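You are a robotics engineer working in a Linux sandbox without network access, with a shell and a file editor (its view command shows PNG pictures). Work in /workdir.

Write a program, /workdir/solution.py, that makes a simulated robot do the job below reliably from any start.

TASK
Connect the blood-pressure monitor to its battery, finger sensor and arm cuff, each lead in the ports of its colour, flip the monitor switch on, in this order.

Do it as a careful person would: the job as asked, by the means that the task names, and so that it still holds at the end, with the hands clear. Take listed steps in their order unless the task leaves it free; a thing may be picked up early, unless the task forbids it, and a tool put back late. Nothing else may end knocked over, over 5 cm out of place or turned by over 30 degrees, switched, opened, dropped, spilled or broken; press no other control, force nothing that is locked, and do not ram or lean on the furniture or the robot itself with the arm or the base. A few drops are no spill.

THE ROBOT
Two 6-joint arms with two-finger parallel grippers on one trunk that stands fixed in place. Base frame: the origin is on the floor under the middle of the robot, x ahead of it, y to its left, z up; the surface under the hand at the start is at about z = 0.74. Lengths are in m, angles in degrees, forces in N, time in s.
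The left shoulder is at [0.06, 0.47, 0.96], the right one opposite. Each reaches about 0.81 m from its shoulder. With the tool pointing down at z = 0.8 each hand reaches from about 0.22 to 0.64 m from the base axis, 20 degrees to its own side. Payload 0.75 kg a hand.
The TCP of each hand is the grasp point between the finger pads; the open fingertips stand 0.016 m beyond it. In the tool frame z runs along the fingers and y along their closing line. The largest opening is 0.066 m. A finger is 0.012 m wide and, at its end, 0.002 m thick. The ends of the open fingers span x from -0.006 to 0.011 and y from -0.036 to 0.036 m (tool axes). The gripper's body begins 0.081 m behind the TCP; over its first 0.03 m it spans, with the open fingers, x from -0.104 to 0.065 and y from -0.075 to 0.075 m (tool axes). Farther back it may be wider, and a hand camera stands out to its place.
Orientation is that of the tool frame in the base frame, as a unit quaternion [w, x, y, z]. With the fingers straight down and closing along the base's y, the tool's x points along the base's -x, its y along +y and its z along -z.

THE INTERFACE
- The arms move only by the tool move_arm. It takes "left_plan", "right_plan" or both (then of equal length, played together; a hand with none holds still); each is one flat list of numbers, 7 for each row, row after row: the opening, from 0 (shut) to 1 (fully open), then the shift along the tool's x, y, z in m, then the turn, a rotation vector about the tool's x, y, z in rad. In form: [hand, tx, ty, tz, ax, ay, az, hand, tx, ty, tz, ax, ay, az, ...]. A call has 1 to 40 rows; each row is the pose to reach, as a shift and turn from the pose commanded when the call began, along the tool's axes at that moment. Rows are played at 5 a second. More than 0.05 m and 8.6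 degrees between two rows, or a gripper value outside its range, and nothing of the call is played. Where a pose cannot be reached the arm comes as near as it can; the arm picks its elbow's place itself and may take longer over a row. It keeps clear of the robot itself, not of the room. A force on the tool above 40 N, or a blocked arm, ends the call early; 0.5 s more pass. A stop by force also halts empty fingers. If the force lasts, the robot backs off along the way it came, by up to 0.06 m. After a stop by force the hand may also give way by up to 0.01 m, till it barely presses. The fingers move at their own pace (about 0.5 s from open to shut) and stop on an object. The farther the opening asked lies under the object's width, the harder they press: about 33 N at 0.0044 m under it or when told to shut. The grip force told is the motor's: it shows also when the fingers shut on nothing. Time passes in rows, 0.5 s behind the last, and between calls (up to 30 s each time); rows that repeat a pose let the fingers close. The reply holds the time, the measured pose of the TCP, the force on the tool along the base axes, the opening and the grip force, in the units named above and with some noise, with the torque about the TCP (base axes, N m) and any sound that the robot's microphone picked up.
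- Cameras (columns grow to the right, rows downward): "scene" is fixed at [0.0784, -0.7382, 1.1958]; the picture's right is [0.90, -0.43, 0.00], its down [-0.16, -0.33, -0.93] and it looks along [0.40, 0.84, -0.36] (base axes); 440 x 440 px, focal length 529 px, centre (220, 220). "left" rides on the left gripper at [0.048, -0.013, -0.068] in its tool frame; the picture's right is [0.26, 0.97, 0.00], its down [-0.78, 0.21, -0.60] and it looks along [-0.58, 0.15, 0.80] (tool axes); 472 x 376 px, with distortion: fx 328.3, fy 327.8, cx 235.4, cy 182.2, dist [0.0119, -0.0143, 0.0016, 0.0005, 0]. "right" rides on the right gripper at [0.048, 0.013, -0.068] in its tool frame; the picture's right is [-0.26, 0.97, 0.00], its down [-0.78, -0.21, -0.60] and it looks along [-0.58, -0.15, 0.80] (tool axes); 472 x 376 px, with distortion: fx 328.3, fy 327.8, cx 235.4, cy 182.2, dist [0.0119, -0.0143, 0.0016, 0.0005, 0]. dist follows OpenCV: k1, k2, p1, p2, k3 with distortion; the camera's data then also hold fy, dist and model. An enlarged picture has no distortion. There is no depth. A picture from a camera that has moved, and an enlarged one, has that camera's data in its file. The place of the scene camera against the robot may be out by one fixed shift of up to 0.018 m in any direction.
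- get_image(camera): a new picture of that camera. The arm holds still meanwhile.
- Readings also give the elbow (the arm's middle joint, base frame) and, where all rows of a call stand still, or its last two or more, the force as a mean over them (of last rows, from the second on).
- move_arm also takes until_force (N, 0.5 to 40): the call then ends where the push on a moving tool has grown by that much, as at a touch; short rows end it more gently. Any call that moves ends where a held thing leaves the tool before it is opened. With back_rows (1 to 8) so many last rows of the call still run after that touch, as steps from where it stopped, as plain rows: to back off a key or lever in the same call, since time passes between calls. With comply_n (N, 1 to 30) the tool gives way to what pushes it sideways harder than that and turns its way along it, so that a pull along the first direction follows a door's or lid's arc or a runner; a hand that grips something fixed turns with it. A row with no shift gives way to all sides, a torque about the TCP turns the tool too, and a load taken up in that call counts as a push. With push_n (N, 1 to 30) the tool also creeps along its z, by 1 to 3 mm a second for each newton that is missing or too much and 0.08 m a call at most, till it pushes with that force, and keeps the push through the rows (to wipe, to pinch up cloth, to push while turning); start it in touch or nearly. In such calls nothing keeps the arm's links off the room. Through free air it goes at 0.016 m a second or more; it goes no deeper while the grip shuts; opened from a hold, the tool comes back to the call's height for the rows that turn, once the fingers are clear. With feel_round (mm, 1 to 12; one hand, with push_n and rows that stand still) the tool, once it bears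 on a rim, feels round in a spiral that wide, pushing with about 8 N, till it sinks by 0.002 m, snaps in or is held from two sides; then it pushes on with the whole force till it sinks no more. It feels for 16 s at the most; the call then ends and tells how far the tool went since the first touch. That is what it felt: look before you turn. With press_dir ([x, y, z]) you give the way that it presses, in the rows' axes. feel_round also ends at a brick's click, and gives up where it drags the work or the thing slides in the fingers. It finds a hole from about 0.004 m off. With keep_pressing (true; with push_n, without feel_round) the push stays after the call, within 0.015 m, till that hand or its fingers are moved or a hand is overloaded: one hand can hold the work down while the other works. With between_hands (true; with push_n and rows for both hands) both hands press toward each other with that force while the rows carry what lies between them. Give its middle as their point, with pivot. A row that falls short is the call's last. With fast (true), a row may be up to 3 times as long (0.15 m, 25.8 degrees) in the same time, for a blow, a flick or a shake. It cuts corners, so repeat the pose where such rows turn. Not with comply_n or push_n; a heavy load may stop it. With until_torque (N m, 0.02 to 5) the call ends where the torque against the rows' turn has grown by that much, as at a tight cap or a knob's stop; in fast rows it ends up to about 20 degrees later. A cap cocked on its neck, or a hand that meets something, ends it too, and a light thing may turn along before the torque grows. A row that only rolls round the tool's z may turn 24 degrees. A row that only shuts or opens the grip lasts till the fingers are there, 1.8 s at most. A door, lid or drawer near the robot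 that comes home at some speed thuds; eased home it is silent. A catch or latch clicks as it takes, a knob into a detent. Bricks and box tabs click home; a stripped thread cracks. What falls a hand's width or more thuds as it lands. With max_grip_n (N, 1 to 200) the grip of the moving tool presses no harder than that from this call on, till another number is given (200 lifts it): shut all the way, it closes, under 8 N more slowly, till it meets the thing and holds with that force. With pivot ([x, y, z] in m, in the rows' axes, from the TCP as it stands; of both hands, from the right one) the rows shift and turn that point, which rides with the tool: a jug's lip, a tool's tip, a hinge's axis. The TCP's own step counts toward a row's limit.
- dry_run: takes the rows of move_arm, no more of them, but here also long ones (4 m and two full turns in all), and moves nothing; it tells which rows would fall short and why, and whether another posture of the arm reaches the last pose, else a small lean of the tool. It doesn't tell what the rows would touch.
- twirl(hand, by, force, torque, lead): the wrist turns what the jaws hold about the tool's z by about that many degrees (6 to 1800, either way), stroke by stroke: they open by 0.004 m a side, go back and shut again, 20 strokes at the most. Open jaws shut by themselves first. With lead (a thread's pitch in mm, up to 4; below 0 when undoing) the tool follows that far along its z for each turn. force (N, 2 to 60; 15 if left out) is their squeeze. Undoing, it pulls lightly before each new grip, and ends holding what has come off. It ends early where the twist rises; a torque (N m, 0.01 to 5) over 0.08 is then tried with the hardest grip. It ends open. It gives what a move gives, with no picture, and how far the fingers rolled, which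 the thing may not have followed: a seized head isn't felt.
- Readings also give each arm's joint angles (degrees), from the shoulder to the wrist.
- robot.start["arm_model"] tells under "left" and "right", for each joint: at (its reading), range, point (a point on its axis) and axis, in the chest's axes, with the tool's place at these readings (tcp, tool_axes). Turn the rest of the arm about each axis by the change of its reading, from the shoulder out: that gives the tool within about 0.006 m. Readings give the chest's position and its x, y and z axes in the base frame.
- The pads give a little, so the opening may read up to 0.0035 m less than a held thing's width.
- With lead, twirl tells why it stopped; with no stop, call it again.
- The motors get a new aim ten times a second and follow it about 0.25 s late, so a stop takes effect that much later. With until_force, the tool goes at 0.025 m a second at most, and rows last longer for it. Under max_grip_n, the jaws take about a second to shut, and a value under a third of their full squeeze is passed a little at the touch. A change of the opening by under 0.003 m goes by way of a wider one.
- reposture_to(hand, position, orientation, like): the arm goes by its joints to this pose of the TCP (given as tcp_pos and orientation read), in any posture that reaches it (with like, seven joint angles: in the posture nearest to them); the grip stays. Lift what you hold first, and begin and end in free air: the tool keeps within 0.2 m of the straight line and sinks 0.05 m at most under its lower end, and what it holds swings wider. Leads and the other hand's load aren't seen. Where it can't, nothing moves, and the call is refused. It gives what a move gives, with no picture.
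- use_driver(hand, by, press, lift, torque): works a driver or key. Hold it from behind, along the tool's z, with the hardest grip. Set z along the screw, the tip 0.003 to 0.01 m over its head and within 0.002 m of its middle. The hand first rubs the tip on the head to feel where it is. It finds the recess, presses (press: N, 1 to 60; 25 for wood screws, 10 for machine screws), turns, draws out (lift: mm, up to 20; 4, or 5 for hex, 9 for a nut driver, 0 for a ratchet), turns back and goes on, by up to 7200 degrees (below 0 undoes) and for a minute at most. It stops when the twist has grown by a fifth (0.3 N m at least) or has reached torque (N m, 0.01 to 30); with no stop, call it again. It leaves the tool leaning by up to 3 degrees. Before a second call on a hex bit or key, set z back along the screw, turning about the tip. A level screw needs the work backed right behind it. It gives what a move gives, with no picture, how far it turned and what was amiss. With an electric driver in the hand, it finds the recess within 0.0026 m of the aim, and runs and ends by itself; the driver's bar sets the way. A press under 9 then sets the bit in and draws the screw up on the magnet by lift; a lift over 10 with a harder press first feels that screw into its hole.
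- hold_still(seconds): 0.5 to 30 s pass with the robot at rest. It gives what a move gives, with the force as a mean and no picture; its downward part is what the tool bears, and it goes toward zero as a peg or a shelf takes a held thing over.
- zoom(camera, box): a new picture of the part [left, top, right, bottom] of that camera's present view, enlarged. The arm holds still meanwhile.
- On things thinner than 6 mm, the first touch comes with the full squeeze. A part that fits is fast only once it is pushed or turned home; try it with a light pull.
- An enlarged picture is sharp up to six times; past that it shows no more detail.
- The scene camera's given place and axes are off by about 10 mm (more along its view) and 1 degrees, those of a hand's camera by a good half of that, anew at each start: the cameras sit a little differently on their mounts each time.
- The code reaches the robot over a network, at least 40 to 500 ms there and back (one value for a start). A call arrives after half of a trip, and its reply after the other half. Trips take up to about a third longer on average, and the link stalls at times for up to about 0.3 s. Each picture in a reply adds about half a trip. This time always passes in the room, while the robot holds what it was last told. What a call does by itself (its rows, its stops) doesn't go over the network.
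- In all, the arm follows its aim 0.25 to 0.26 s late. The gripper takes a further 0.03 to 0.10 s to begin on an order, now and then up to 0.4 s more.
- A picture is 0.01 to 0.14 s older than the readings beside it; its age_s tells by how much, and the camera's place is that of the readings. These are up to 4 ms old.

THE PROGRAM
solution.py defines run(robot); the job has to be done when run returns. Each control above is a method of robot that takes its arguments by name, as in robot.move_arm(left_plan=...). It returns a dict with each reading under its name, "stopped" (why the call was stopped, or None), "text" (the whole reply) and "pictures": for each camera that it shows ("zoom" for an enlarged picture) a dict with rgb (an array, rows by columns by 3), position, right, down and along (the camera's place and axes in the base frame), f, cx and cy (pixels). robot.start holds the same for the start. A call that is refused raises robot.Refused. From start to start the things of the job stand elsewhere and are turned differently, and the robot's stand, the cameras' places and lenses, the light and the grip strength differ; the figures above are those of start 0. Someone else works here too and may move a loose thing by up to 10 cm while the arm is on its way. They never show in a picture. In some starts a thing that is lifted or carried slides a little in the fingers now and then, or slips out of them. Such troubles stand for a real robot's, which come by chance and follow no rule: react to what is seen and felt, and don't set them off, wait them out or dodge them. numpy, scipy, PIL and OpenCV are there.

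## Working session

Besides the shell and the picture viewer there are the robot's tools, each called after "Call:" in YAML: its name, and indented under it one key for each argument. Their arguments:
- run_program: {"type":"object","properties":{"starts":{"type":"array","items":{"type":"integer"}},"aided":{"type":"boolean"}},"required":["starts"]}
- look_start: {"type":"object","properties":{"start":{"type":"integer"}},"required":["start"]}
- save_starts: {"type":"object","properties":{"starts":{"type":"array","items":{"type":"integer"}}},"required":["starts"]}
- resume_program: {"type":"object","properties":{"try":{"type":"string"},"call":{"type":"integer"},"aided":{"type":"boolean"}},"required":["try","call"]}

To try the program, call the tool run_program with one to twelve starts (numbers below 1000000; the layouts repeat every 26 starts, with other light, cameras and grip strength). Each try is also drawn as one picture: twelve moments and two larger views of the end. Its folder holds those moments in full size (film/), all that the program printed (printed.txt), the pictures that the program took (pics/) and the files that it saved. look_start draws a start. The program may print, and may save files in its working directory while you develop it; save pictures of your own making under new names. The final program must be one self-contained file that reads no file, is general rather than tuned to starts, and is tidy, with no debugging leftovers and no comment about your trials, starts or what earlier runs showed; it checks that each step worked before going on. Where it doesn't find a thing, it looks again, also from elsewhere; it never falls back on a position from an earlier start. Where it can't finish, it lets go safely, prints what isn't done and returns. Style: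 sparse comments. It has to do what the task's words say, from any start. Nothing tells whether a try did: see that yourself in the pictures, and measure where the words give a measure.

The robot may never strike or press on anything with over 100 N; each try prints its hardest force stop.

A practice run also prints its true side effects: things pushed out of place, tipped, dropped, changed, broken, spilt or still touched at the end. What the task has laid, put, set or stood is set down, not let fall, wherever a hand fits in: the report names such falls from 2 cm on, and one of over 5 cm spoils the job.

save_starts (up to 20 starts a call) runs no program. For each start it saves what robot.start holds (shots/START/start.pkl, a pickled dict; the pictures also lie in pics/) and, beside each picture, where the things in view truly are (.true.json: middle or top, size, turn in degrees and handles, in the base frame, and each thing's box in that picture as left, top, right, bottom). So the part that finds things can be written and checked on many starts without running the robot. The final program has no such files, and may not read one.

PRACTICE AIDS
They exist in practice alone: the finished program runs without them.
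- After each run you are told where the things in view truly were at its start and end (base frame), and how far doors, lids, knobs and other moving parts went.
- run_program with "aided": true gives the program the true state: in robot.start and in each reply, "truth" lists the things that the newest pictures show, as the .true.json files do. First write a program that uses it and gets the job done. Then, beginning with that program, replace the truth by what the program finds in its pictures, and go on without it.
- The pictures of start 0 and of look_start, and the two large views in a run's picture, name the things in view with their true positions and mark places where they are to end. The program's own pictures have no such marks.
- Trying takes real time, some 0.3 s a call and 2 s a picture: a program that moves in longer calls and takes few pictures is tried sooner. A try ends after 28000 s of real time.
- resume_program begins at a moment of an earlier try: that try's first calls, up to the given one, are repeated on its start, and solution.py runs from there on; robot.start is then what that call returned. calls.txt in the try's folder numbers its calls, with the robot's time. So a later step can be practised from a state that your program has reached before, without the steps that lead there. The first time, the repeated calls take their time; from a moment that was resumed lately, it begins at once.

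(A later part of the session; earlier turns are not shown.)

View /workdir/dev/chk215.png

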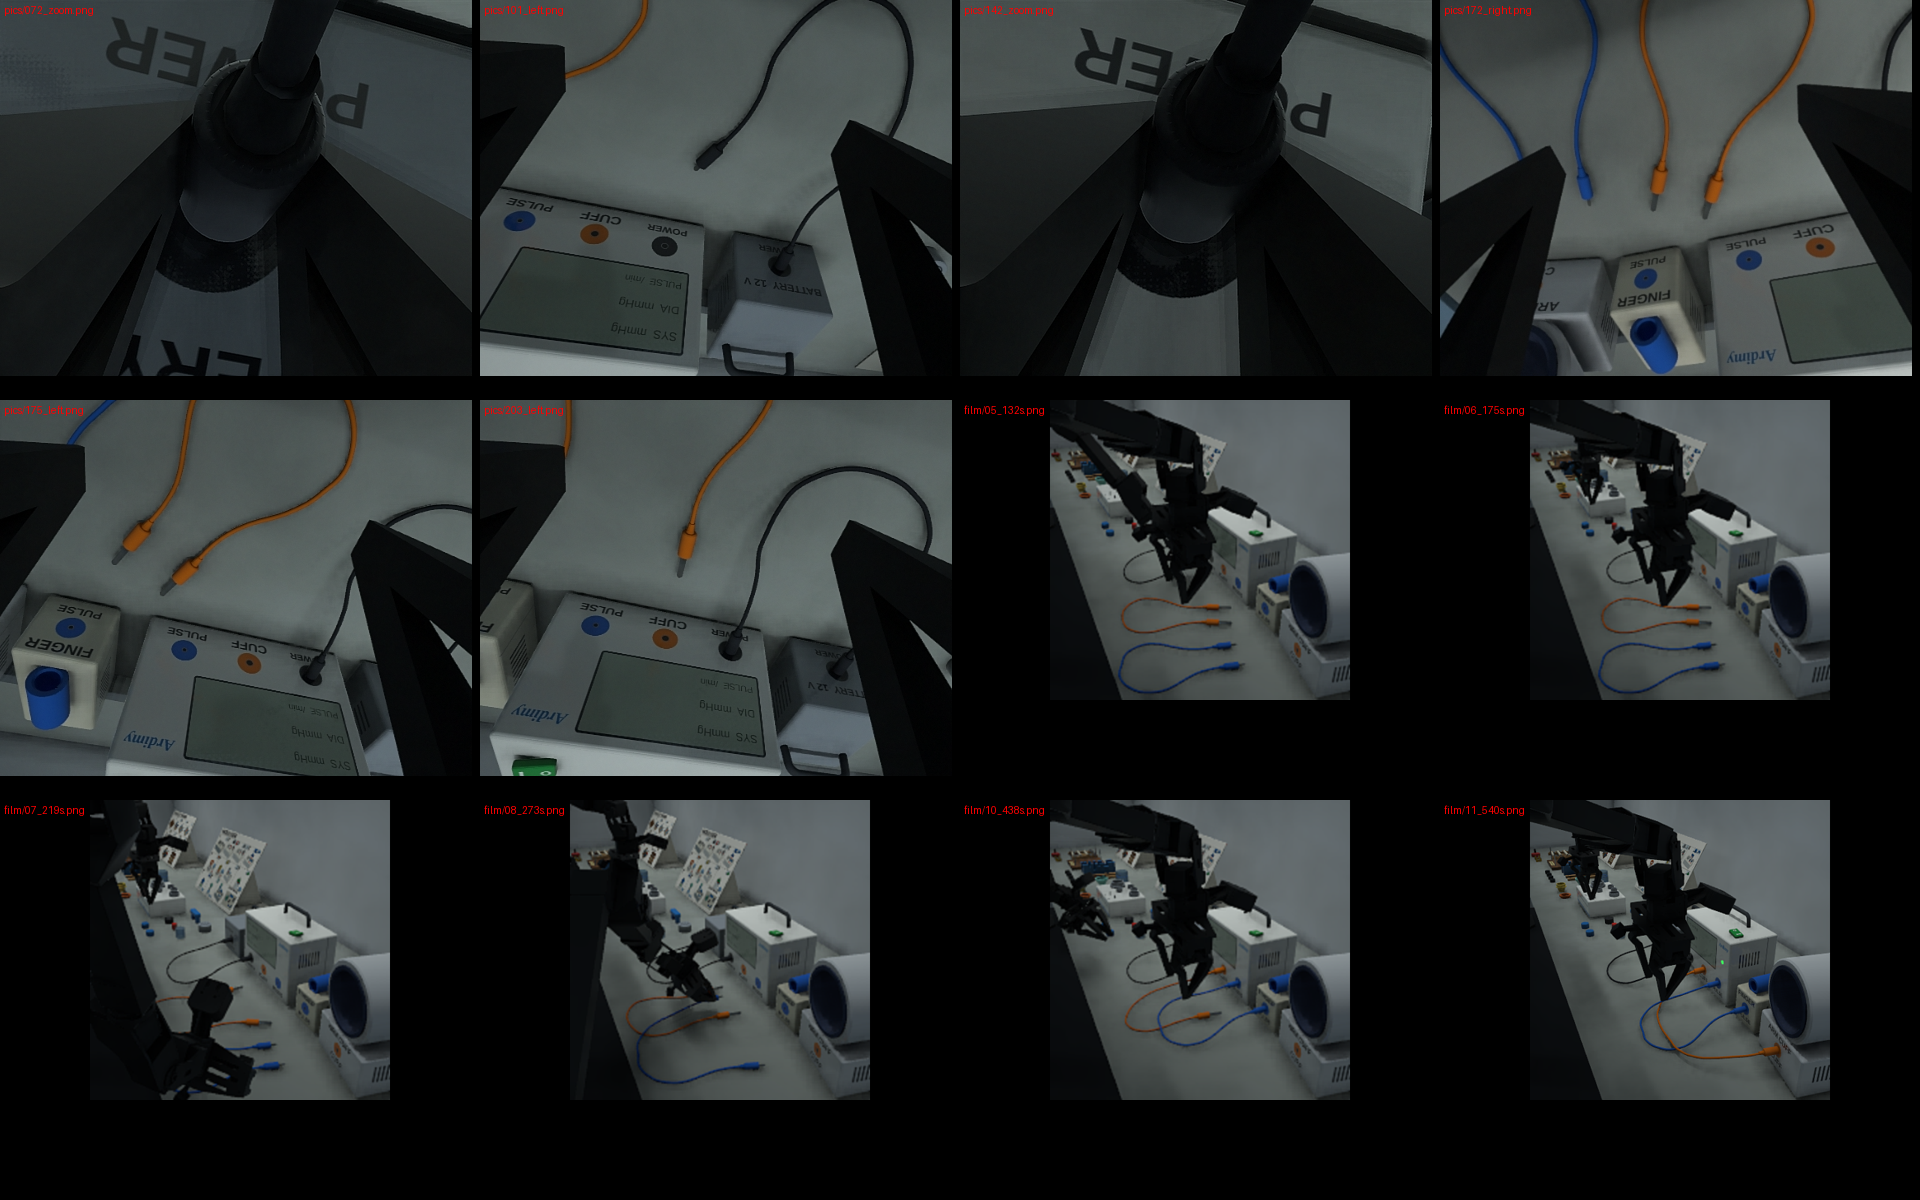

